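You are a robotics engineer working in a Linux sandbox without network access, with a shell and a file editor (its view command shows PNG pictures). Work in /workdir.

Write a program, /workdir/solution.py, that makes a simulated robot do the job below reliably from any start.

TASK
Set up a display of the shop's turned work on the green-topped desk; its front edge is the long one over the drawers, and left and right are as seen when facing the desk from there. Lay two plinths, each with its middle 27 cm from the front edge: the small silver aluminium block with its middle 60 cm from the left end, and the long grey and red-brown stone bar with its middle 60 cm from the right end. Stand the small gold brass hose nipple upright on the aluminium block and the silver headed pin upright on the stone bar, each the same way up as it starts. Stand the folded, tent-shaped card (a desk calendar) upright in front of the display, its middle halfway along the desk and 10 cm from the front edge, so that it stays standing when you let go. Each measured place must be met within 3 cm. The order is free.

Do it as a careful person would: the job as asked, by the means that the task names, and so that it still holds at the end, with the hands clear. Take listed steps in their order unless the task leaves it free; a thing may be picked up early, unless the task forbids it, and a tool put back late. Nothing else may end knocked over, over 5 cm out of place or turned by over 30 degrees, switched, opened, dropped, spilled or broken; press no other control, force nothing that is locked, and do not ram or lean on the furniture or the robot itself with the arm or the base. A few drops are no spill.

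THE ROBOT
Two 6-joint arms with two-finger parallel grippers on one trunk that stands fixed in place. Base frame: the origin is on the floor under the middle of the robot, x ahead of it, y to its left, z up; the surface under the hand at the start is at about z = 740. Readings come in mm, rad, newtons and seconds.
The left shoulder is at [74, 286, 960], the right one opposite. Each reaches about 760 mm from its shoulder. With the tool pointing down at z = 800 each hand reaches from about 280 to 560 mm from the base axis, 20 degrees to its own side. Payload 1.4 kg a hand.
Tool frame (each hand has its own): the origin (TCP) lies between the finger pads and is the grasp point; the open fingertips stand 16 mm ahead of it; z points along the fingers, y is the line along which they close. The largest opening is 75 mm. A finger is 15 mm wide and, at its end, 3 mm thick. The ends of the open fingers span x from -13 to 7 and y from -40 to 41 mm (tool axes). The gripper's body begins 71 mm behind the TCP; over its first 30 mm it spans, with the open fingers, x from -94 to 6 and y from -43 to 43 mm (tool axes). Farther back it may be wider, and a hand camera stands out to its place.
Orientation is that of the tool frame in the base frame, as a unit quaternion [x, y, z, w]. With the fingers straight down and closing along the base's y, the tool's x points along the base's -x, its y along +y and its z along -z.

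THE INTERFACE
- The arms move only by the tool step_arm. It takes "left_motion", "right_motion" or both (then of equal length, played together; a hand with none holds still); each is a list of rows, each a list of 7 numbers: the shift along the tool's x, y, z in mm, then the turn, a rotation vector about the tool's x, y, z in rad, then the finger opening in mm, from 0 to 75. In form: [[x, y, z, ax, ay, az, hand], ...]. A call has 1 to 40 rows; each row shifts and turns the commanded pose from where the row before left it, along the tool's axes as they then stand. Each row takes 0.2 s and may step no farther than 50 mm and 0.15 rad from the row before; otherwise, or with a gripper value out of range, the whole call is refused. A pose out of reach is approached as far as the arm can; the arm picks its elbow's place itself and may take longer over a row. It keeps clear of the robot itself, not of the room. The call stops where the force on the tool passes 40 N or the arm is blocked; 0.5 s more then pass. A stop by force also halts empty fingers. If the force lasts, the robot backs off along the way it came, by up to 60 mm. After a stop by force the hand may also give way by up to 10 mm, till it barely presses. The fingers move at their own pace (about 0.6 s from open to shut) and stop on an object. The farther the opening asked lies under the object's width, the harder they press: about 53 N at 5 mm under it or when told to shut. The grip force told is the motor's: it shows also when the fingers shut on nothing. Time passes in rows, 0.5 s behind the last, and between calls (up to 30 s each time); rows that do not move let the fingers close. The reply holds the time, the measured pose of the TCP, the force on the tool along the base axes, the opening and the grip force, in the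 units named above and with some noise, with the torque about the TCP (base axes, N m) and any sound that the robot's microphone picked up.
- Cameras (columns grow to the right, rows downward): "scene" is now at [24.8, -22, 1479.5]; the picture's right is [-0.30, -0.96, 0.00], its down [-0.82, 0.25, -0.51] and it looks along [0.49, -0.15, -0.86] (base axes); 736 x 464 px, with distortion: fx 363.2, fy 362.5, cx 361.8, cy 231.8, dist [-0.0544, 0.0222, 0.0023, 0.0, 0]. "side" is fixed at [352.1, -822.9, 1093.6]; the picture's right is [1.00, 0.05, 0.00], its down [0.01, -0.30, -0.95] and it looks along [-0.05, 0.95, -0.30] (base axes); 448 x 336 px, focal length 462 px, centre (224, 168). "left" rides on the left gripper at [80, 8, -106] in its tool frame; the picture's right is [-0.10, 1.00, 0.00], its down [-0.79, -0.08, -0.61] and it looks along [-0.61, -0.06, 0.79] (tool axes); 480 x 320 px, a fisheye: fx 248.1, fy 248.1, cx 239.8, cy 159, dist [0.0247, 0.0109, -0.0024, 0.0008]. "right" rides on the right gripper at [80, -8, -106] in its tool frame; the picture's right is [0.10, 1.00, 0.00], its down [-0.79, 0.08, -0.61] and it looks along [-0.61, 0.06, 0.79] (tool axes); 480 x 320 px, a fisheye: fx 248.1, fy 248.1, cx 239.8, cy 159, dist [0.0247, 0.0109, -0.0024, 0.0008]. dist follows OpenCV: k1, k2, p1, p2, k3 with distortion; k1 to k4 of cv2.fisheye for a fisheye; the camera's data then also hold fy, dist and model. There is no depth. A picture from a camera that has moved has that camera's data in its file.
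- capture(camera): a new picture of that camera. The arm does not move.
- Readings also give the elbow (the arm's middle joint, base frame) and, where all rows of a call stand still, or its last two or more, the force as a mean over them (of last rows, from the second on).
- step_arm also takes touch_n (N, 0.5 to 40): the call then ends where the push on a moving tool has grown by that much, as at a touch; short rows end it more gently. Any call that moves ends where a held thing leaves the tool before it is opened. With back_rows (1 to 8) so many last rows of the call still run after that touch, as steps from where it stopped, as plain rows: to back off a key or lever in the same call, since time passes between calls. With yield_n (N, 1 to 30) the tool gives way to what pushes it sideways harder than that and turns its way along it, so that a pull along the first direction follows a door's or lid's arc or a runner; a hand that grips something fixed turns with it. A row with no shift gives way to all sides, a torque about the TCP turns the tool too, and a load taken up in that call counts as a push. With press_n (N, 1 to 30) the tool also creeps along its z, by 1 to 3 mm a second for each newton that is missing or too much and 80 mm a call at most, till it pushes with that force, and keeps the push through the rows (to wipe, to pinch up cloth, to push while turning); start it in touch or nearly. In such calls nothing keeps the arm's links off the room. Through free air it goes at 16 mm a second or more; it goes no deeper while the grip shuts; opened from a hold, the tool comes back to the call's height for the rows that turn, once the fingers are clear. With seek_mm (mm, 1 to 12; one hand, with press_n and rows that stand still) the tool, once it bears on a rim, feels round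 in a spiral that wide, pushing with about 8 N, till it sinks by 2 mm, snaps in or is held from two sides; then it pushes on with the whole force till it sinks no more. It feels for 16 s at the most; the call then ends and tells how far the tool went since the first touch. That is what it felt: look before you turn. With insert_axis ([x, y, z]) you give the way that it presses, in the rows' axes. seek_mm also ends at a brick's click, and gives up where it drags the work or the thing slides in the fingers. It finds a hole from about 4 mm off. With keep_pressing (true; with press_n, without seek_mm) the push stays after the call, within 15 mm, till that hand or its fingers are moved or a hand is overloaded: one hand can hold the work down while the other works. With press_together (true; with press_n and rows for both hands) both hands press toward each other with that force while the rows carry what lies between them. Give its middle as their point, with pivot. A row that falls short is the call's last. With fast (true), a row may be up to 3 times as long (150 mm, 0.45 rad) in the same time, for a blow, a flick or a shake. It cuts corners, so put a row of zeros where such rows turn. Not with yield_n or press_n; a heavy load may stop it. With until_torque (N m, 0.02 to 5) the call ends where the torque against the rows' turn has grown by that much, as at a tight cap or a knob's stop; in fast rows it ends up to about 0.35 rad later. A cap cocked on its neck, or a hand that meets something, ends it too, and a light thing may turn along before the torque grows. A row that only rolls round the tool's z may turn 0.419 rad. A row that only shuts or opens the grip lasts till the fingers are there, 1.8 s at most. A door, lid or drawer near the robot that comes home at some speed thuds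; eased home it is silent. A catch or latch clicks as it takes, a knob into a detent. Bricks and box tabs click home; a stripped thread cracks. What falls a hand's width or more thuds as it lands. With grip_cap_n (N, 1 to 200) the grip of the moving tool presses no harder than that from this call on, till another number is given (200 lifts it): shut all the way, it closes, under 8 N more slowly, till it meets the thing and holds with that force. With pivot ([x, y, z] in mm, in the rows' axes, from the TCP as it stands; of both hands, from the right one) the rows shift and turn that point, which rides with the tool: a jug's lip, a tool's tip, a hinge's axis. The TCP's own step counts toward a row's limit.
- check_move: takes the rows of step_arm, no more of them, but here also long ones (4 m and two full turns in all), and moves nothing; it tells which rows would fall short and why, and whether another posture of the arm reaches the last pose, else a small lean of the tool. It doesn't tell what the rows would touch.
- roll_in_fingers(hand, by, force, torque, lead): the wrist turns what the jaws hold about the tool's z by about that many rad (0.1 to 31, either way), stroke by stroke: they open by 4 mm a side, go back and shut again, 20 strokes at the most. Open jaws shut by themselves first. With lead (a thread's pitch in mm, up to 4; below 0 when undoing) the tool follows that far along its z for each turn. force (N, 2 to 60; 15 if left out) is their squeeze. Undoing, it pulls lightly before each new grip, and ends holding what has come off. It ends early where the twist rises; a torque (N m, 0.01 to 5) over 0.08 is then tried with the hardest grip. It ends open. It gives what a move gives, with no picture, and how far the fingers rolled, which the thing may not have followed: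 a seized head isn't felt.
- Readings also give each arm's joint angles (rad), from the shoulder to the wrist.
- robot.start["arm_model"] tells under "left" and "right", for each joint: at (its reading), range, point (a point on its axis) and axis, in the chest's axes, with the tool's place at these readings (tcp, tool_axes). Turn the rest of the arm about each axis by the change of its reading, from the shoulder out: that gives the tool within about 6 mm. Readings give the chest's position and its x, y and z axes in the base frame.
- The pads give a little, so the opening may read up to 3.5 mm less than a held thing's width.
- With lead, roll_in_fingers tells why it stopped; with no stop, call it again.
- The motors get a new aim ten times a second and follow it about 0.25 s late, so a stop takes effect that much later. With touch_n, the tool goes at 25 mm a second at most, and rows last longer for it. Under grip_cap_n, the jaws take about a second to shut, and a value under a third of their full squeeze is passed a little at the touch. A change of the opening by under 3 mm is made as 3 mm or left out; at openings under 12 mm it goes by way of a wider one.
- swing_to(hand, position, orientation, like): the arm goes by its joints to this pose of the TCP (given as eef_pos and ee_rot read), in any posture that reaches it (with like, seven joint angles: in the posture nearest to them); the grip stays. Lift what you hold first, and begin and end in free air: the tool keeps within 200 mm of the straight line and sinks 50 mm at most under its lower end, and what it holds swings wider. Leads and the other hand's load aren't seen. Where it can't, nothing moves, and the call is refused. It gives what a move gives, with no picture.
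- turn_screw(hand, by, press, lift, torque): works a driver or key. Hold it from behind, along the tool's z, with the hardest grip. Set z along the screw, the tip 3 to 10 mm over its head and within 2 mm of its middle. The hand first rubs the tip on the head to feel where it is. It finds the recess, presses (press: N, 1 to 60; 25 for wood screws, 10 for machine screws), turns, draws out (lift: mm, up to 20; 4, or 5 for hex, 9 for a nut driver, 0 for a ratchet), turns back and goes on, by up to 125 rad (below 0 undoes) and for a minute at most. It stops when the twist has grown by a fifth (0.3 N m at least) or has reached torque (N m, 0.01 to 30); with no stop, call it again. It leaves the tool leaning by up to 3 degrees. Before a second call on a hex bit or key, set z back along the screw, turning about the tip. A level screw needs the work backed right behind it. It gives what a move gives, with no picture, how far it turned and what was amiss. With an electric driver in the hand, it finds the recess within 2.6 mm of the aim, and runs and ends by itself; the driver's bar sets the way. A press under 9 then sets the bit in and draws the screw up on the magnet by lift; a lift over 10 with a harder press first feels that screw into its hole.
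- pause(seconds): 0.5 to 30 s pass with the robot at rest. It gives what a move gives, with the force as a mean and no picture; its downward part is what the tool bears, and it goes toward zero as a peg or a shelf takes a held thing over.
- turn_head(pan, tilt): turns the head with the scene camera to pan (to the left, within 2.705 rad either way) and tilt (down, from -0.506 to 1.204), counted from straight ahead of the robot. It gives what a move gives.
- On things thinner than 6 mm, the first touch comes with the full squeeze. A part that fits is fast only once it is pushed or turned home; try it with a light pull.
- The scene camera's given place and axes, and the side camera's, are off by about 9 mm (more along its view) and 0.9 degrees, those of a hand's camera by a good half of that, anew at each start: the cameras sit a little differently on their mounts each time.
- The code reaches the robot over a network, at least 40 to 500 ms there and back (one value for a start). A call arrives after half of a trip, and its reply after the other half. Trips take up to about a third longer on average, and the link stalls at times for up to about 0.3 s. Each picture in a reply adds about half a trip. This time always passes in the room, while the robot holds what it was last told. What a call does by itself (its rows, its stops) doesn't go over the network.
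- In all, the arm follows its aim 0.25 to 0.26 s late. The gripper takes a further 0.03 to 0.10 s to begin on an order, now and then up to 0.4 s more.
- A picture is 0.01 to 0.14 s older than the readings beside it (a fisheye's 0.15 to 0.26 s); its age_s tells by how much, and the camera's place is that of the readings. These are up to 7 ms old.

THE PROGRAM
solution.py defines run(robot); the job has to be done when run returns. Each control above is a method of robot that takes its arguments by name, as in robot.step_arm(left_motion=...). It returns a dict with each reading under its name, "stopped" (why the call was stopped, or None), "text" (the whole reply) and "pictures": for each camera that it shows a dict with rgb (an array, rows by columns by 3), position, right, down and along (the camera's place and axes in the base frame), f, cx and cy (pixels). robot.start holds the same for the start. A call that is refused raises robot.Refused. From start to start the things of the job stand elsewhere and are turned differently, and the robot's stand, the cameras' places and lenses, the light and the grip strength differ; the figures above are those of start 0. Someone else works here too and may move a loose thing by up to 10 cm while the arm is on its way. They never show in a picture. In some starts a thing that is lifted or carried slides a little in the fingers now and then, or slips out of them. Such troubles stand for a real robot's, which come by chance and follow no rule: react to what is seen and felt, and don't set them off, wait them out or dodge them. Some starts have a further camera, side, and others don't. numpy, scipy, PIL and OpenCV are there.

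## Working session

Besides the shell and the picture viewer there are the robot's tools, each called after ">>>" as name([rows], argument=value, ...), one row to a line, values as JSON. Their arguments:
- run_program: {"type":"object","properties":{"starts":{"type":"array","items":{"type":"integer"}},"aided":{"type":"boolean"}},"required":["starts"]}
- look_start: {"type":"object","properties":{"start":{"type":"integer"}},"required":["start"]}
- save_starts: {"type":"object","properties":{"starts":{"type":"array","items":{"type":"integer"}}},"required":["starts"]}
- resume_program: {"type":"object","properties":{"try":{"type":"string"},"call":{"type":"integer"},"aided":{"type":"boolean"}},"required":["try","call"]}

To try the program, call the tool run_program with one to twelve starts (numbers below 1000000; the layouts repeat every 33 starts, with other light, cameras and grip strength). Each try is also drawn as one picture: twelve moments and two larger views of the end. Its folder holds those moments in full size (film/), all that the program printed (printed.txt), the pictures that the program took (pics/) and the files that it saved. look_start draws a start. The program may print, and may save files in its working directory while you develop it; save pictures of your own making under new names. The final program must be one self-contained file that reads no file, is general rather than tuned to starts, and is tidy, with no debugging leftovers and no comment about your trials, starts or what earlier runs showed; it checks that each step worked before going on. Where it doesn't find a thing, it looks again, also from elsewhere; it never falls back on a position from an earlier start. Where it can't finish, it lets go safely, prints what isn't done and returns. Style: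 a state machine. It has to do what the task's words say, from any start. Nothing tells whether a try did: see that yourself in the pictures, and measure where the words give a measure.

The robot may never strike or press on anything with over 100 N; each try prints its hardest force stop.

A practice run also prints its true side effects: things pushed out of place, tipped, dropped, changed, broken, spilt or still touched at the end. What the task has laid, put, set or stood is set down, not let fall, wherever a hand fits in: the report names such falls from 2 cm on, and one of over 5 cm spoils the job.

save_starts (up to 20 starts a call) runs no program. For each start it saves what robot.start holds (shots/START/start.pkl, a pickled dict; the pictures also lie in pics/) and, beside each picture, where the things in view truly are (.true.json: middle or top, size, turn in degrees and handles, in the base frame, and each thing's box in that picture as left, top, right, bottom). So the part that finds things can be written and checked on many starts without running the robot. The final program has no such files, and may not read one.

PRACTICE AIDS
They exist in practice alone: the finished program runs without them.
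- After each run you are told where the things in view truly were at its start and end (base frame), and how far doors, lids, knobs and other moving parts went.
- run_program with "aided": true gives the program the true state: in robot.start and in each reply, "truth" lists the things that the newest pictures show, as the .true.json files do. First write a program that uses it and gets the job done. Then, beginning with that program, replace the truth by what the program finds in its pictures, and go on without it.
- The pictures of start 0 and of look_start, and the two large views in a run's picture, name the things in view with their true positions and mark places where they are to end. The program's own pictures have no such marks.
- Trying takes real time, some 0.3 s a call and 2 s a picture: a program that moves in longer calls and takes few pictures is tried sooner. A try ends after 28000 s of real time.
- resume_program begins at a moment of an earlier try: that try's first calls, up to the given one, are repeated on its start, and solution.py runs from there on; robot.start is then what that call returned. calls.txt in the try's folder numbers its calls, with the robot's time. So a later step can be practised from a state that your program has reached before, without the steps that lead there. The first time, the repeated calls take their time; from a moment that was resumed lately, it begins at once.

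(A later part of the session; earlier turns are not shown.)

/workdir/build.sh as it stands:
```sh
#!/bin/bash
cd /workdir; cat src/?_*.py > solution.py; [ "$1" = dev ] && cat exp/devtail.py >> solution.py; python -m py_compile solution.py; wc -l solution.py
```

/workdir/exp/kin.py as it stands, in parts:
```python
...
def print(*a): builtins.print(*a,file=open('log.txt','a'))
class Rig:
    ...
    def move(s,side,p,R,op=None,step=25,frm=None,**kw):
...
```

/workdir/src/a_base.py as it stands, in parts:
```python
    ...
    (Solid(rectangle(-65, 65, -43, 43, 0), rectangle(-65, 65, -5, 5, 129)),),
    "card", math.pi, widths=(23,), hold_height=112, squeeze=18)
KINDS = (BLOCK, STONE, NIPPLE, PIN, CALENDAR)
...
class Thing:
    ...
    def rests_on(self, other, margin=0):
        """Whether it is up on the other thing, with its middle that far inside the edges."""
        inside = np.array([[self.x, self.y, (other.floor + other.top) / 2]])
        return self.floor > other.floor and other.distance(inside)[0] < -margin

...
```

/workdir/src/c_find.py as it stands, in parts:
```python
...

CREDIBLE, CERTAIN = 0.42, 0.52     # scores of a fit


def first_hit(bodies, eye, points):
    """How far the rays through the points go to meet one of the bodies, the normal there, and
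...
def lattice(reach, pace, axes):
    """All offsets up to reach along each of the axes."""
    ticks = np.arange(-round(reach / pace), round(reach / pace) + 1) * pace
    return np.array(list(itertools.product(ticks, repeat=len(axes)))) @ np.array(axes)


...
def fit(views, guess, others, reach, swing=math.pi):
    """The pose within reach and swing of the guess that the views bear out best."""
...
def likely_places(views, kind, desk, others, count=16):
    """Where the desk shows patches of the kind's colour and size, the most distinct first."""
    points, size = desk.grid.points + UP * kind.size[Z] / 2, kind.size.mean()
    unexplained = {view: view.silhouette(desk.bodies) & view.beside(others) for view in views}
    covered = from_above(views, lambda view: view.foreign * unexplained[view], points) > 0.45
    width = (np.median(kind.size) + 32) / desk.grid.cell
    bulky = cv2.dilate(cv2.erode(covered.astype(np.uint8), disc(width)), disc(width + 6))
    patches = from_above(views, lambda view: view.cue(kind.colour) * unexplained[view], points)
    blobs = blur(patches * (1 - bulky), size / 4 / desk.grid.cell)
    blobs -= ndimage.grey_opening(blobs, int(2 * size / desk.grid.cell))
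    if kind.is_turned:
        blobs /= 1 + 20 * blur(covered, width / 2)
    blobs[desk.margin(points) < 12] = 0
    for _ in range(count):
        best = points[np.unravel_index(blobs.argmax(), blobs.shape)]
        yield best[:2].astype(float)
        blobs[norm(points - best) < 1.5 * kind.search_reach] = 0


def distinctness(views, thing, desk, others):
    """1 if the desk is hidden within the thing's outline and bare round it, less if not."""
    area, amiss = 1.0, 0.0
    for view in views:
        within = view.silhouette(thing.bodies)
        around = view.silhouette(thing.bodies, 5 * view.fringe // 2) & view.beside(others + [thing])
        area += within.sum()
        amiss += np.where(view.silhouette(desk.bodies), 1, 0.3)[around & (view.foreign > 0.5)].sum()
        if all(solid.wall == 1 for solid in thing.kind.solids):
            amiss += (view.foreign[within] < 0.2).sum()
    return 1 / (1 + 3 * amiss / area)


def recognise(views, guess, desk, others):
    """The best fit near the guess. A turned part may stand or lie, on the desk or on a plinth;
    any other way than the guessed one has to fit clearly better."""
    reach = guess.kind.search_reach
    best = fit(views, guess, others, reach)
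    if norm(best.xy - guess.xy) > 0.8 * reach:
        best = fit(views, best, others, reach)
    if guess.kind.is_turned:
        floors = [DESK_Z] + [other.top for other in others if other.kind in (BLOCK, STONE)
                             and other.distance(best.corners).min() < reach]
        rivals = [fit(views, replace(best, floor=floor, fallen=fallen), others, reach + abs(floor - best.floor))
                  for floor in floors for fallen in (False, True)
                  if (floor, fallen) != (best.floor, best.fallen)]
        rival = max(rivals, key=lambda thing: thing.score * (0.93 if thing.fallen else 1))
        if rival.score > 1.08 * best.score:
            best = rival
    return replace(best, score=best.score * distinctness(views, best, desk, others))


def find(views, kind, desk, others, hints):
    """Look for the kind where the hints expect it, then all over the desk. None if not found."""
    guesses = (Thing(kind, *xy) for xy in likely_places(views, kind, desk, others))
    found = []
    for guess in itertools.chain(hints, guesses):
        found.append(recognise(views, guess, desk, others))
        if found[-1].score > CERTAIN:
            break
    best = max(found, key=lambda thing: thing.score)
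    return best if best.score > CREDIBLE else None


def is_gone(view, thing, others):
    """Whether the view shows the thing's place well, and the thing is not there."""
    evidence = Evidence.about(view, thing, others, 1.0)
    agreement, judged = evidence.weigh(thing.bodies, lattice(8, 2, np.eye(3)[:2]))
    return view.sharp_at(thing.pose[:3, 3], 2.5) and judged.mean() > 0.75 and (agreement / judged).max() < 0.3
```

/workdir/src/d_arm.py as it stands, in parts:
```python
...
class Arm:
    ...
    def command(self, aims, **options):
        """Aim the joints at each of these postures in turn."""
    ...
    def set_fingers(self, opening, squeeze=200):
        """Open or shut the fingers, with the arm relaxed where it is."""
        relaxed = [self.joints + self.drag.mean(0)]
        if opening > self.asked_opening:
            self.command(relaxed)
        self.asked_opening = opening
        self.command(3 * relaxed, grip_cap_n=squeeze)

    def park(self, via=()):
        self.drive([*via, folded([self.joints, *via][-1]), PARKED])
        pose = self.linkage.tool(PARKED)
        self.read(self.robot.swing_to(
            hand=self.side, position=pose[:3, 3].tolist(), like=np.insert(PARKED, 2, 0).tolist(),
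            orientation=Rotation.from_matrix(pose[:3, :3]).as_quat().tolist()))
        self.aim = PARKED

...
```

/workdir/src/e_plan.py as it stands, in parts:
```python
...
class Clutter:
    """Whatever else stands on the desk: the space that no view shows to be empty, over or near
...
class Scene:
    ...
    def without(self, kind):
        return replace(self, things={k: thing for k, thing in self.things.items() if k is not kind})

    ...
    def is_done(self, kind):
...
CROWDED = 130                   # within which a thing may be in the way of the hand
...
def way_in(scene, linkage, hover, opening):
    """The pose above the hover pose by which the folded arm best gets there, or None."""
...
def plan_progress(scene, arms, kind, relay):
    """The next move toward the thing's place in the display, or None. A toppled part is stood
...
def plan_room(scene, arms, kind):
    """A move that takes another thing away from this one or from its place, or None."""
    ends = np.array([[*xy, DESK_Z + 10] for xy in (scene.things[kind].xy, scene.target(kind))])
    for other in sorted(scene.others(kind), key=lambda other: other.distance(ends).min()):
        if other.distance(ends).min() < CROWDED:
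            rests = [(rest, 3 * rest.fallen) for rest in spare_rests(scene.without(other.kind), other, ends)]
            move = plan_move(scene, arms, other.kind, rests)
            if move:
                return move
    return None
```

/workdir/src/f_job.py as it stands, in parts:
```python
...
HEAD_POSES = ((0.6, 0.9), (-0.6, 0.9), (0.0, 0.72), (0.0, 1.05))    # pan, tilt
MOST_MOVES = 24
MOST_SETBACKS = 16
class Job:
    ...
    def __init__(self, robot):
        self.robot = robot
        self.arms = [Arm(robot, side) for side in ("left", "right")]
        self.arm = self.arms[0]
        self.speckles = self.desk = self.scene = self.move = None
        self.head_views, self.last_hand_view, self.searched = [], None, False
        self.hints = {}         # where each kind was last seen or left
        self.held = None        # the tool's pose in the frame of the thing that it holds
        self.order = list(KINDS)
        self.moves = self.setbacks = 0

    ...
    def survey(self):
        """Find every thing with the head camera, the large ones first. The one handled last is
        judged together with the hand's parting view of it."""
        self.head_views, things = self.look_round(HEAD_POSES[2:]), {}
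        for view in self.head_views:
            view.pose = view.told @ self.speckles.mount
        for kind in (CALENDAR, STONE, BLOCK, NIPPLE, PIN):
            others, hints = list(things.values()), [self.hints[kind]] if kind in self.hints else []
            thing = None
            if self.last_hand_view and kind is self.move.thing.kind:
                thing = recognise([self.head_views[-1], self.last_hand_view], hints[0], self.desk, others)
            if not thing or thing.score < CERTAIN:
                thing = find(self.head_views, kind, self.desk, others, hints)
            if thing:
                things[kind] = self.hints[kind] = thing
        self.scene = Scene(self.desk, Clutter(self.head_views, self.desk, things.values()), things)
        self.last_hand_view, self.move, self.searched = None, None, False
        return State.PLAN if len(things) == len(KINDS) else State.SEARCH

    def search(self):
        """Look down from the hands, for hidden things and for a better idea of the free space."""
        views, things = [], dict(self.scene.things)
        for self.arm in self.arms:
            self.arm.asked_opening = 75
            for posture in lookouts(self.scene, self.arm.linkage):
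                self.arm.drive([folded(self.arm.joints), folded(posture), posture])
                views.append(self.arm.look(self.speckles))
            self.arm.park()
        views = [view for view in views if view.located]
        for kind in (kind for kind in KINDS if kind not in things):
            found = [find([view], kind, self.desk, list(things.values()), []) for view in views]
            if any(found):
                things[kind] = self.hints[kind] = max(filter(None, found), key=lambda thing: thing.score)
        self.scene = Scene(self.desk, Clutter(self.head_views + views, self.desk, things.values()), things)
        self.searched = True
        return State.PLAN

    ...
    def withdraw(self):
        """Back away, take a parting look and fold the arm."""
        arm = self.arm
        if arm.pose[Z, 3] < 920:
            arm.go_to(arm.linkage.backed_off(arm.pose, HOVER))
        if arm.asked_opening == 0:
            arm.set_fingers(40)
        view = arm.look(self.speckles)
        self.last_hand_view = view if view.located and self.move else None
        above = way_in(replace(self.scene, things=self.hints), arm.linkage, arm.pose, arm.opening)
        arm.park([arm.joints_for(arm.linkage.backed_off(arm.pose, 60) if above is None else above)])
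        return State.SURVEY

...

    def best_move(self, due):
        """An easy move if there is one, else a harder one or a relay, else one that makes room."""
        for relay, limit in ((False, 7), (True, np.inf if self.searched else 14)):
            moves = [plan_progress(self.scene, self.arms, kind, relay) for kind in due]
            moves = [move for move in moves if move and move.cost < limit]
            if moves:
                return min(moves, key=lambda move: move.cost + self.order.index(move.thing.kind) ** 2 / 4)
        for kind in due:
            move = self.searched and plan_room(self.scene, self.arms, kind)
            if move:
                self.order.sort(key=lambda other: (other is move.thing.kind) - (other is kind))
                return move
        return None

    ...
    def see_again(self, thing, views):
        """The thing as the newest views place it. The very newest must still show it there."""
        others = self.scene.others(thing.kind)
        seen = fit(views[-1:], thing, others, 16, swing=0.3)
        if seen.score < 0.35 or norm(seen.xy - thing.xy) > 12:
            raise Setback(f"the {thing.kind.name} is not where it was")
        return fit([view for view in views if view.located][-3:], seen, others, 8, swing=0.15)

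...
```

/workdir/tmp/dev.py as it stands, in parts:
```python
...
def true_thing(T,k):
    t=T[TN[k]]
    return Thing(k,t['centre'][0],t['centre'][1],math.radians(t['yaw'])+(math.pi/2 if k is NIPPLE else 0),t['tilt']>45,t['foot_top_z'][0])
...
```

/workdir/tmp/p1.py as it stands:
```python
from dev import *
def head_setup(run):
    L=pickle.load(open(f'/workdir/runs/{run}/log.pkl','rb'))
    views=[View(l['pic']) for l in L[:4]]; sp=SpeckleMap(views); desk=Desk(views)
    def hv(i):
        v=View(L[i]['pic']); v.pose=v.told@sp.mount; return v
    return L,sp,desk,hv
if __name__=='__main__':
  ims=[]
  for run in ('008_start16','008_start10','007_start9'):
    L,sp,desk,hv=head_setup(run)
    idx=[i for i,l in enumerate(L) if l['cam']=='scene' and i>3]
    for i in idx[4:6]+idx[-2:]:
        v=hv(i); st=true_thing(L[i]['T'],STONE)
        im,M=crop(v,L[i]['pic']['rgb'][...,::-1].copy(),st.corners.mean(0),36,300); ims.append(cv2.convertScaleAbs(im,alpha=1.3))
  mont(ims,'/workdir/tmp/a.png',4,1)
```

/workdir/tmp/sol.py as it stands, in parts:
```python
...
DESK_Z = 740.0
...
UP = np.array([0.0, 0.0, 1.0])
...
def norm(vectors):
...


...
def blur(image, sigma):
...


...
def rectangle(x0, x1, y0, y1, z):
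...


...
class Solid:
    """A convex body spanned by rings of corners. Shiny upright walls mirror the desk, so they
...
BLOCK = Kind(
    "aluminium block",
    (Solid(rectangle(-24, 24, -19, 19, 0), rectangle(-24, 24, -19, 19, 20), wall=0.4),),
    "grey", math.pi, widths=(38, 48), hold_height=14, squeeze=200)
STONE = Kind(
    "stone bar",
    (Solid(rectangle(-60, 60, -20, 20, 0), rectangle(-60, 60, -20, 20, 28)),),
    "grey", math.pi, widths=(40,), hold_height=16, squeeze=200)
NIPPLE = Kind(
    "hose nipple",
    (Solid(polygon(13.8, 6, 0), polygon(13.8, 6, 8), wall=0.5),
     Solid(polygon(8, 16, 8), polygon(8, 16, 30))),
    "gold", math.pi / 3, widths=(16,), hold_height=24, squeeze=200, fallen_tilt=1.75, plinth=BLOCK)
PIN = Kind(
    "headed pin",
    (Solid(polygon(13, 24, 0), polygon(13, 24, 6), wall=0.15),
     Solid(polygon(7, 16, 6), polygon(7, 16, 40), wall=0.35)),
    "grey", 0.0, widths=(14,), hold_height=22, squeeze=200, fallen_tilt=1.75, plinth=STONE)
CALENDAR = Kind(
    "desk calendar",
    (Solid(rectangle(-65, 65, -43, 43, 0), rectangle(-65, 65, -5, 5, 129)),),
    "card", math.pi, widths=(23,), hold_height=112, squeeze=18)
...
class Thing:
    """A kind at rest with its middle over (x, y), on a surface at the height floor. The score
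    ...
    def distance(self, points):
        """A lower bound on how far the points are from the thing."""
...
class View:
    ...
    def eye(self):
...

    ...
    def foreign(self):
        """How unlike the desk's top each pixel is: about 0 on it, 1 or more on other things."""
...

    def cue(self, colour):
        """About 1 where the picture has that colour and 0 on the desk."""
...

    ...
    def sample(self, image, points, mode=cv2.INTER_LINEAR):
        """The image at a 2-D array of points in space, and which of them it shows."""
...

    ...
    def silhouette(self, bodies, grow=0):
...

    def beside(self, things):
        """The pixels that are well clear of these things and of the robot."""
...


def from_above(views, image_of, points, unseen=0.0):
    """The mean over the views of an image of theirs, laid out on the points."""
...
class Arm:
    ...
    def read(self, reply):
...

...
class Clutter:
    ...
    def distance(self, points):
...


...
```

View /workdir/tmp/a.png

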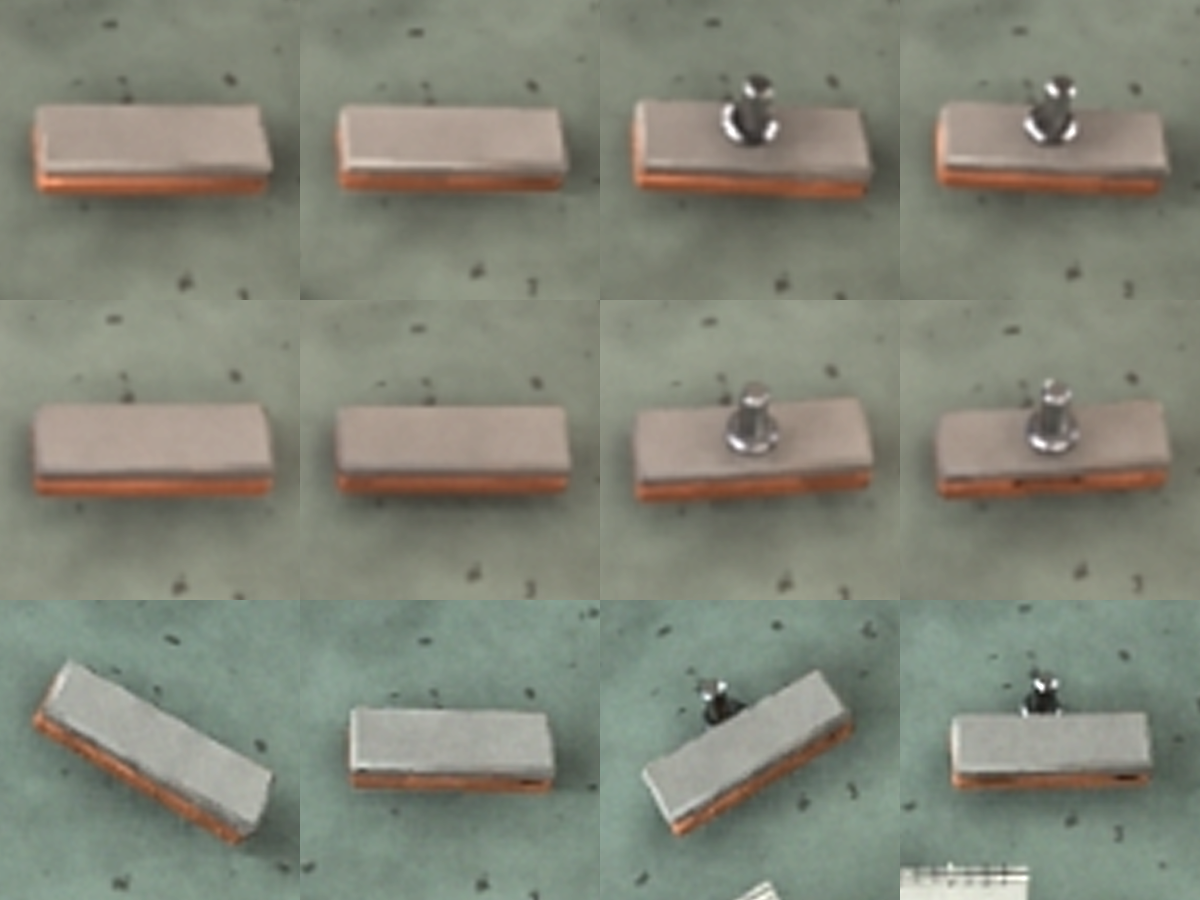

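```bash
cd /workdir && python - <<'E'
p='src/c_find.py'; s=open(p).read()
s=s.replace('''def recognise(views, guess, desk, others):''','''def stands_out(views, thing, others):
    """For a thing up on a plinth: 1 if the plinth's even top is broken there, less if not."""
    for plinth in filter(thing.rests_on, others):
        points = np.r_[thing.xy, thing.floor] + lattice(16, 2, np.eye(3)[:2])
        points = points[plinth.distance(points - 10 * UP) < -7]
        contrast = np.mean([view.sample(blur(view.shade, 0.7), points[None])[0].std() for view in views])
        return min(contrast / 0.07, 1) ** 2
    return 1


def recognise(views, guess, desk, others):''')
s=s.replace('''        rival = max(rivals, key=lambda thing: thing.score * (0.93 if thing.fallen else 1))
''','''        best, *rivals = (replace(thing, score=thing.score * stands_out(views, thing, others))
                         for thing in (best, *rivals))
        rival = max(rivals, key=lambda thing: thing.score * (0.93 if thing.fallen else 1))
''')
open(p,'w').write(s)
E
cat > tmp/p2.py <<'E'
from p1 import *
for run in ('008_start16','008_start10','007_start9'):
    L,sp,desk,hv=head_setup(run)
    idx=[i for i,l in enumerate(L) if l['cam']=='scene' and i>3]
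    for i in idx[0:10:2]+idx[-4::2]:
        vs=[hv(i),hv(i+1)]; T=L[i]['T']; oth=[fit(vs,true_thing(T,k),[],4,0.1) for k in (CALENDAR,STONE,BLOCK)]+[true_thing(T,NIPPLE)]
        pin=true_thing(T,PIN); out=[]
        for pl in oth[1:3]:
          for dx,dy in ((0,0),(0,30),(-17,0)):
            g=Thing(PIN,pl.x+dx,pl.y+dy*(pl.kind is STONE),floor=pl.top)
            r=recognise(vs,g,desk,oth)
            pts=np.r_[r.xy,r.floor]+lattice(16,2,np.eye(3)[:2]); pts=pts[pl.distance(pts-10*UP)<-7]
            c=np.mean([v.sample(blur(v.shade,0.7),pts[None])[0].std() for v in vs]) if len(pts) else -1
            out.append(f"{r.score:.2f}{'F'*r.fallen}{'u'*int(r.floor>740)} c{c:.2f} d{norm(r.xy-pin.xy):.0f}")
        print(run,i,'pin up' if pin.floor>745 else '      ',' | '.join(out))
E
cd tmp && python p2.py
```

```text
008_start16 4        0.12 c-1.00 d345 | 0.38F c-1.00 d415 | 0.12 c-1.00 d345 | 0.57F c-1.00 d483 | 0.57F c-1.00 d483 | 0.56F c-1.00 d484
008_start16 13        0.14F c-1.00 d350 | 0.37F c-1.00 d418 | 0.14F c-1.00 d351 | 0.44F c-1.00 d458 | 0.44F c-1.00 d458 | 0.30 c-1.00 d414
008_start16 22        0.18F c-1.00 d220 | 0.43F c-1.00 d307 | 0.17F c-1.00 d220 | 0.45F c-1.00 d457 | 0.45F c-1.00 d457 | 0.45F c-1.00 d458
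008_start16 31        0.13 c-1.00 d221 | 0.42F c-1.00 d289 | 0.17F c-1.00 d220 | 0.54u c0.30 d462 | 0.54u c0.30 d462 | 0.69u c0.33 d436
008_start16 41        0.45F c-1.00 d309 | 0.45F c-1.00 d309 | 0.46F c-1.00 d308 | 0.60u c0.29 d461 | 0.60u c0.29 d461 | 0.59u c0.29 d461
008_start16 174 pin up 0.72u c0.24 d2 | 0.72u c0.24 d2 | 0.72u c0.24 d1 | 0.60u c0.22 d215 | 0.60u c0.22 d215 | 0.60u c0.22 d215
008_start16 180 pin up 0.72u c0.26 d1 | 0.72u c0.26 d1 | 0.72u c0.26 d2 | 0.70u c0.22 d212 | 0.70u c0.22 d212 | 0.70u c0.23 d211
008_start10 4        0.33 c-1.00 d279 | 0.32 c-1.00 d279 | 0.20 c-1.00 d303 | 0.35u c0.69 d331 | 0.35u c0.69 d331 | 0.35u c0.73 d331
008_start10 14        0.33F c-1.00 d230 | 0.34F c-1.00 d230 | 0.33F c-1.00 d230 | 0.38u c0.92 d332 | 0.38u c0.92 d332 | 0.37u c0.89 d332
008_start10 24        0.41F c-1.00 d213 | 0.40F c-1.00 d230 | 0.41F c-1.00 d213 | 0.50F c-1.00 d398 | 0.50F c-1.00 d398 | 0.50F c-1.00 d397
008_start10 34        0.38F c-1.00 d231 | 0.29 c-1.00 d258 | 0.39F c-1.00 d231 | 0.71u c0.11 d384 | 0.71u c0.11 d384 | 0.71u c0.10 d384
008_start10 43 pin up 0.61u c0.14 d1 | 0.61u c0.14 d2 | 0.61u c0.14 d2 | 0.65u c0.10 d192 | 0.65u c0.10 d192 | 0.72Fu c0.12 d203
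008_start10 115 pin up 0.62u c0.18 d2 | 0.62u c0.18 d2 | 0.62u c0.18 d2 | 0.69u c0.07 d192 | 0.69u c0.07 d192 | 0.69u c0.08 d191
008_start10 124 pin up 0.62u c0.17 d2 | 0.62u c0.17 d2 | 0.62u c0.17 d2 | 0.69u c0.13 d190 | 0.69u c0.13 d190 | 0.69u c0.12 d190
007_start9 13        0.15 c-1.00 d242 | 0.37F c-1.00 d299 | 0.15 c-1.00 d242 | 0.46F c-1.00 d403 | 0.46F c-1.00 d403 | 0.47F c-1.00 d404
007_start9 15        0.16 c-1.00 d241 | 0.40F c-1.00 d290 | 0.41F c-1.00 d289 | 0.46F c-1.00 d405 | 0.46F c-1.00 d405 | 0.46F c-1.00 d405
007_start9 26        0.18 c-1.00 d160 | 0.45F c-1.00 d237 | 0.18 c-1.00 d160 | 0.46F c-1.00 d401 | 0.46F c-1.00 d401 | 0.45F c-1.00 d401
007_start9 28        0.26 c-1.00 d162 | 0.40F c-1.00 d237 | 0.16 c-1.00 d160 | 0.47F c-1.00 d405 | 0.47F c-1.00 d405 | 0.48F c-1.00 d405
007_start9 35        0.24F c-1.00 d157 | 0.37F c-1.00 d266 | 0.24F c-1.00 d157 | 0.46F c-1.00 d405 | 0.46F c-1.00 d405 | 0.46F c-1.00 d405
007_start9 83        0.68F c-1.00 d1 | 0.69F c-1.00 d1 | 0.68F c-1.00 d1 | 0.71u c0.34 d204 | 0.71u c0.34 d204 | 0.72u c0.34 d204
007_start9 85        0.66 c-1.00 d3 | 0.67 c-1.00 d4 | 0.67 c-1.00 d4 | 0.79u c0.38 d203 | 0.79u c0.38 d203 | 0.79u c0.37 d203
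```

```bash
cd /workdir && python - <<'E'
p='src/c_find.py'; s=open(p).read()
a=s.index('def distinctness'); b=s.index('def find(')
s=s[:a]+'''def unexplained(view, thing, others):
    """The pixels that show neither the desk nor one of the other things, and may be this one."""
    if thing.kind.colour == "gold":
        return view.cue("gold") > 0.2
    pixels = (view.foreign > 0.4) & view.beside(others)
    for stone in (other for other in others if other.kind is STONE):
        top = view.silhouette([(STONE_TOP, stone.pose)]) & view.beside(set(others) - {stone})
        if top.any():
            pixels |= top & (np.abs(blur(view.shade, 0.7) - np.median(view.shade[top])) > 0.1)
    return pixels


def distinctness(views, thing, desk, others):
    """1 if something new fills the thing's outline and the desk is bare round it, less if not."""
    area, filled, amiss = 1.0, 0.0, 0.0
    for view in views:
        within = view.silhouette(thing.bodies) & view.beside([])
        around = view.silhouette(thing.bodies, 5 * view.fringe // 2) & view.beside(others + [thing])
        area += within.sum()
        filled += (within & unexplained(view, thing, others)).sum()
        amiss += np.where(view.silhouette(desk.bodies), 1, 0.3)[around & (view.foreign > 0.5)].sum()
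        if all(solid.wall == 1 for solid in thing.kind.solids):
            amiss += (view.foreign[within] < 0.2).sum()
    if DEBUG: DEBUG.append(filled / area)
    return min(4 * filled / area, 1) / (1 + 3 * amiss / area)


def recognise(views, guess, desk, others):
    """The best fit near the guess. A turned part may stand or lie, on the desk or on a plinth;
    any other way than the guessed one has to fit clearly better."""
    reach = guess.kind.search_reach
    first = fit(views, guess, others, reach)
    if norm(first.xy - guess.xy) > 0.8 * reach:
        first = fit(views, first, others, reach)
    fits = [first]
    if guess.kind.is_turned:
        floors = [DESK_Z] + [other.top for other in others if other.kind in (BLOCK, STONE)
                             and other.distance(first.corners).min() < reach]
        fits += [fit(views, replace(first, floor=floor, fallen=fallen), others, reach + abs(floor - first.floor))
                 for floor in floors for fallen in (False, True)
                 if (floor, fallen) != (first.floor, first.fallen)]
    fits = [replace(thing, score=thing.score * distinctness(views, thing, desk, others)) for thing in fits]
    return max(fits, key=lambda thing: thing.score * (1.08 if thing is fits[0] else 1 - 0.07 * thing.fallen))


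'''+s[b:]
s=s.replace('''CREDIBLE, CERTAIN = 0.42, 0.52     # scores of a fit
''','''CREDIBLE, CERTAIN = 0.42, 0.52     # scores of a fit
STONE_TOP = Solid(rectangle(-54, 54, -14, 14, 27), rectangle(-54, 54, -14, 14, 28))    # its even part
DEBUG = []
''')
s=s.replace('''    unexplained = {view: view.silhouette(desk.bodies) & view.beside(others) for view in views}
    covered = from_above(views, lambda view: view.foreign * unexplained[view], points) > 0.45''','''    free = {view: view.silhouette(desk.bodies) & view.beside(others) for view in views}
    covered = from_above(views, lambda view: view.foreign * free[view], points) > 0.45''').replace("view.cue(kind.colour) * unexplained[view]","view.cue(kind.colour) * free[view]")
open(p,'w').write(s)
E
cat > tmp/p2.py <<'E'
from p1 import *
sol.DEBUG.append(0)
for run in ('008_start16','008_start10','007_start9'):
    L,sp,desk,hv=head_setup(run)
    idx=[i for i,l in enumerate(L) if l['cam']=='scene' and i>3]
    for i in idx[0:10:2]+idx[-4::2]:
        vs=[hv(i),hv(i+1)]; T=L[i]['T']; oth=[fit(vs,true_thing(T,k),[],4,0.1) for k in (CALENDAR,STONE,BLOCK)]+[true_thing(T,NIPPLE)]
        pin=true_thing(T,PIN); out=[]
        gs=[Thing(PIN,pl.x+dx,pl.y+dy*(pl.kind is STONE),floor=pl.top) for pl in oth[1:3] for dx,dy in ((0,0),(0,30),(-17,0))]
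        for g,o in [(g,oth) for g in gs[:4]+gs[5:]]+[(pin,oth),(oth[3],oth[:3]),(oth[2],oth[:2]),(oth[1],oth[:1]),(oth[0],[])]:
            r=recognise(vs,g,desk,o); distinctness(vs,r,desk,o)
            out.append(f"{r.score:.2f}{'F'*r.fallen}{'u'*int(r.floor>740)} f{sol.DEBUG[-1]:.2f}"+(f" d{norm(r.xy-pin.xy):.0f}" if g.kind is PIN else ''))
        print(run[4:],i,'up' if pin.floor>745 else '  ',' | '.join(out))
E
cd tmp && python p2.py
```

```text
start16 4    0.02u f0.02 d356 | 0.00u f0.00 d418 | 0.02u f0.02 d356 | 0.00u f0.00 d474 | 0.00u f0.00 d503 | 0.56 f0.37 d2 | 0.87 f0.95 | 0.68 f0.77 | 0.75 f0.98 | 0.75 f0.96
start16 13    0.00u f0.00 d357 | 0.00u f0.00 d418 | 0.00u f0.00 d357 | 0.00u f0.00 d461 | 0.00u f0.00 d432 | 0.55 f0.39 d2 | 0.86 f0.93 | 0.69 f0.72 | 0.76 f0.99 | 0.75 f0.97
start16 22    0.00u f0.00 d244 | 0.00u f0.00 d320 | 0.00u f0.00 d244 | 0.00u f0.00 d462 | 0.00u f0.00 d462 | 0.53 f0.38 d1 | 0.87 f0.94 | 0.66 f0.75 | 0.71 f0.96 | 0.74 f0.96
start16 31    0.00u f0.00 d244 | 0.00u f0.00 d320 | 0.00u f0.00 d243 | 0.00u f0.00 d462 | 0.00u f0.00 d436 | 0.56 f0.36 d2 | 0.79u f0.90 | 0.57 f0.74 | 0.71 f0.98 | 0.74 f0.96
start16 41    0.00u f0.00 d282 | 0.00u f0.00 d320 | 0.00u f0.00 d282 | 0.00u f0.00 d461 | 0.00u f0.00 d461 | 0.57 f0.42 d2 | 0.81u f0.93 | 0.55 f0.71 | 0.70 f0.96 | 0.76 f0.96
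start16 174 up 0.72u f0.64 d2 | 0.72u f0.64 d2 | 0.72u f0.62 d1 | 0.00u f0.00 d215 | 0.00u f0.00 d215 | 0.72u f0.64 d1 | 0.84u f0.95 | 0.58 f0.72 | 0.61 f0.96 | 0.75 f0.95
start16 180 up 0.72u f0.63 d1 | 0.72u f0.64 d1 | 0.72u f0.63 d2 | 0.00u f0.00 d212 | 0.00u f0.00 d211 | 0.72u f0.64 d1 | 0.82u f0.94 | 0.51 f0.70 | 0.64 f0.97 | 0.75 f0.95
start10 4    0.00u f0.00 d246 | 0.00u f0.00 d280 | 0.18 f0.22 d303 | 0.00u f0.00 d331 | 0.00u f0.00 d331 | 0.59 f0.50 d0 | 0.88 f0.92 | 0.77 f0.90 | 0.67 f0.97 | 0.70 f0.97
start10 14    0.00u f0.00 d201 | 0.00u f0.00 d246 | 0.00u f0.00 d201 | 0.00u f0.00 d332 | 0.00u f0.00 d332 | 0.59 f0.50 d0 | 0.88 f0.92 | 0.77 f0.89 | 0.64 f0.98 | 0.66 f0.94
start10 24    0.00u f0.00 d167 | 0.00u f0.00 d247 | 0.00u f0.00 d167 | 0.00u f0.00 d375 | 0.00u f0.00 d375 | 0.59 f0.54 d1 | 0.88 f0.90 | 0.68 f0.70 | 0.63 f0.96 | 0.74 f0.96
start10 34    0.00u f0.00 d205 | 0.00u f0.00 d247 | 0.00u f0.00 d207 | 0.00u f0.00 d384 | 0.00u f0.00 d384 | 0.57 f0.51 d1 | 0.83u f0.96 | 0.52 f0.69 | 0.61 f0.95 | 0.72 f0.96
start10 43 up 0.61u f0.70 d1 | 0.61u f0.70 d2 | 0.61u f0.70 d2 | 0.00u f0.00 d192 | 0.00u f0.00 d212 | 0.60u f0.71 d2 | 0.83u f0.95 | 0.52 f0.69 | 0.60 f0.96 | 0.73 f0.96
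start10 115 up 0.62u f0.66 d2 | 0.62u f0.65 d2 | 0.62u f0.66 d2 | 0.00u f0.00 d192 | 0.00u f0.00 d191 | 0.60u f0.67 d3 | 0.79u f0.97 | 0.52 f0.69 | 0.61 f0.97 | 0.71 f0.94
start10 124 up 0.62u f0.66 d2 | 0.62u f0.66 d2 | 0.62u f0.66 d2 | 0.00u f0.00 d190 | 0.00u f0.00 d190 | 0.59u f0.66 d2 | 0.80u f0.96 | 0.51 f0.68 | 0.61 f0.97 | 0.75 f0.95
start9 13    0.01u f0.00 d254 | 0.00u f0.00 d301 | 0.01Fu f0.00 d249 | 0.00u f0.00 d409 | 0.00u f0.00 d409 | 0.63 f0.37 d1 | 0.86 f0.93 | 0.73 f0.67 | 0.83 f0.97 | 0.79 f0.94
start9 15    0.03Fu f0.01 d248 | 0.01u f0.00 d295 | 0.00u f0.00 d270 | 0.00u f0.00 d376 | 0.00u f0.00 d376 | 0.60 f0.32 d2 | 0.87 f0.94 | 0.77 f0.70 | 0.73 f0.97 | 0.80 f0.95
start9 26    0.03u f0.02 d183 | 0.00u f0.00 d266 | 0.03u f0.02 d182 | 0.00u f0.00 d412 | 0.00u f0.00 d412 | 0.61 f0.33 d2 | 0.86 f0.94 | 0.74 f0.69 | 0.76 f0.96 | 0.78 f0.94
start9 28    0.00u f0.00 d185 | 0.01u f0.01 d259 | 0.01Fu f0.00 d172 | 0.00u f0.00 d376 | 0.00u f0.00 d376 | 0.58 f0.33 d2 | 0.87 f0.92 | 0.76 f0.70 | 0.69 f0.95 | 0.80 f0.95
start9 35    0.01F f0.01 d157 | 0.00u f0.00 d264 | 0.01F f0.01 d157 | 0.00u f0.00 d412 | 0.00u f0.00 d412 | 0.60 f0.37 d1 | 0.87 f0.96 | 0.74 f0.69 | 0.75 f0.95 | 0.79 f0.94
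start9 83    0.58F f0.21 d1 | 0.57F f0.21 d1 | 0.57F f0.21 d1 | 0.00u f0.00 d204 | 0.00u f0.00 d204 | 0.50 f0.22 d2 | 0.85u f0.97 | 0.57 f0.69 | 0.74 f0.97 | 0.83 f0.95
start9 85    0.57 f0.21 d3 | 0.58 f0.22 d4 | 0.57 f0.21 d4 | 0.00u f0.00 d203 | 0.00u f0.00 d203 | 0.59 f0.22 d3 | 0.88u f0.94 | 0.64 f0.69 | 0.69 f0.97 | 0.82 f0.94
```

```bash
cd /workdir && python - <<'E'
p='src/c_find.py'; s=open(p).read()
s=s.replace("    if DEBUG: DEBUG.append(filled / area)\n","").replace("DEBUG = []\n","").replace("min(4 * filled / area, 1)","min(5 * filled / area, 1)")
a=s.index('def find('); b=s.index('def is_gone')
s=s[:a]+'''def find(views, kind, desk, others):
    """The best sighting of the kind, on its plinth or anywhere on the desk."""
    guesses = [Thing(kind, *other.xy, floor=other.top) for other in others if other.kind is kind.plinth]
    guesses += [Thing(kind, *xy) for xy in likely_places(views, kind, desk, others)]
    found = []
    for guess in guesses:
        found.append(recognise(views, guess, desk, others))
        if found[-1].score > CERTAIN:
            break
    return max(found, key=lambda thing: thing.score)


'''+s[b:]
open(p,'w').write(s)

p='src/f_job.py'; s=open(p).read()
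a=s.index('        for kind in (CALENDAR, STONE, BLOCK, NIPPLE, PIN):'); b=s.index('        self.scene = Scene(self.desk, Clutter(self.head_views, self')
s=s[:a]+'''        for kind in LARGEST_FIRST:
            thing = self.spot(kind, list(things.values()))
            if thing:
                things[kind] = self.hints[kind] = thing
'''+s[b:]
s=s.replace('''"""Find every thing with the head camera, the large ones first. The one handled last is
        judged together with the hand's parting view of it."""''','''"""Find every thing with the head camera."""''')
s=s.replace('''        views = [view for view in views if view.located]
        for kind in (kind for kind in KINDS if kind not in things):
            found = [find([view], kind, self.desk, list(things.values()), []) for view in views]
            if any(found):
                things[kind] = self.hints[kind] = max(filter(None, found), key=lambda thing: thing.score)
''','''        views = [view for view in views if view.located]
        for kind in (kind for kind in LARGEST_FIRST if kind not in things):
            found = [find(some, kind, self.desk, list(things.values()))
                     for some in [self.head_views] + [[view] for view in views]]
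            best = max(found, key=lambda thing: thing.score)
            if best.score > CREDIBLE:
                things[kind] = self.hints[kind] = best
''')
s=s.replace('''    def best_move(self, due):''','''    def spot(self, kind, others):
        """Where the head sees the thing, or None. A credible sighting will do only where the
        thing is expected. The thing handled last is judged with the hand's parting view of it."""
        hint, trials = self.hints.get(kind), [(self.head_views, CREDIBLE)]
        if self.parting_view and kind is self.move.thing.kind:
            trials.insert(0, ([self.head_views[-1], self.parting_view], CERTAIN))
        for views, least in trials if hint else ():
            borne = [other for other in self.hints.values() if other.rests_on(hint)]
            thing = recognise(views, hint, self.desk, others + borne)
            if thing.score > least:
                return thing
        thing = find(self.head_views, kind, self.desk, others)
        return thing if thing.score > CERTAIN else None

    def best_move(self, due):''')
s=s.replace("last_hand_view","parting_view")
s=s.replace('''MOST_MOVES = 24''','''LARGEST_FIRST = (CALENDAR, STONE, BLOCK, NIPPLE, PIN)
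MOST_MOVES = 24''')
s=s.replace('''        if seen.score < 0.35 or norm(seen.xy - thing.xy) > 12:
            raise''','''        if seen.score < 0.35 or norm(seen.xy - thing.xy) > 12:
            del self.hints[thing.kind]
            raise''')
s=s.replace("above = way_in(replace(self.scene, things=self.hints), arm.linkage, arm.pose, arm.opening)","above = way_in(replace(self.scene, things=self.scene.things | self.hints), arm.linkage, arm.pose, arm.opening)")
open(p,'w').write(s)

p='src/d_arm.py'; s=open(p).read()
s=s.replace('''        """Open or shut the fingers, with the arm relaxed where it is."""''','''        """Open or shut the fingers until they stand still, with the arm relaxed where it is."""''')
s=s.replace('''        self.command(3 * relaxed, grip_cap_n=squeeze)
''','''        for _ in range(6):
            before = self.opening
            self.command(2 * relaxed, grip_cap_n=squeeze)
            if abs(self.opening - opening) < 2 or abs(self.opening - before) < 1 < abs(before - first):
                break
''').replace('''        relaxed = [self.joints + self.drag.mean(0)]
''','''        relaxed, first = [self.joints + self.drag.mean(0)], self.opening
''')
open(p,'w').write(s)

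p='src/e_plan.py'; s=open(p).read()
s=s.replace('''    """A move that takes another thing away from this one or from its place, or None."""''','''    """A move that takes away another thing which keeps this one from being moved, or None."""''')
s=s.replace('''        if other.distance(ends).min() < CROWDED:
''','''        if other.distance(ends).min() < CROWDED and (
                not scene.is_done(other.kind) or plan_progress(scene.without(other.kind), arms, kind, True)):
''')
open(p,'w').write(s)
p='src/a_base.py'; s=open(p).read()
s=s.replace("widths=(23,)","widths=(22,)")
open(p,'w').write(s)
E
ls tmp/*.py; cat truthlib.py | head -40; ls shots | head -50
```

```text
tmp/dev.py
tmp/p1.py
tmp/p2.py
tmp/sol.py
tmp/t.py
tmp/t2.py
tmp/v.py
import json,glob,pickle
def truth(s):
    T={}
    for f in sorted(glob.glob(f'/workdir/shots/{s}/pics/*.true.json')):
        for t in json.load(open(f))['things']:
            T[t['name']]=t
    return T
def start(s): return pickle.load(open(f'/workdir/shots/{s}/start.pkl','rb'))
0
1
10
11
12
13
14
15
16
17
18
19
2
20
21
22
23
24
25
26
27
28
29
3
30
31
32
4
5
6
7
8
9
```

```bash
cd /workdir && python - <<'E'
p='src/d_arm.py'; s=open(p).read()
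a=s.index('        relaxed, first = '); b=s.index('    def park(')
s=s[:a]+'''        self.command([self.joints + self.drag.mean(0)])
        self.asked_opening = opening
        for _ in range(6):
            before = self.opening
            self.command(3 * [self.aim], grip_cap_n=squeeze)
            if abs(self.opening - opening) < 2 or abs(self.opening - before) < 1:
                return

'''+s[b:]
open(p,'w').write(s)
E
./build.sh dev
```

```text
1650 solution.py
```

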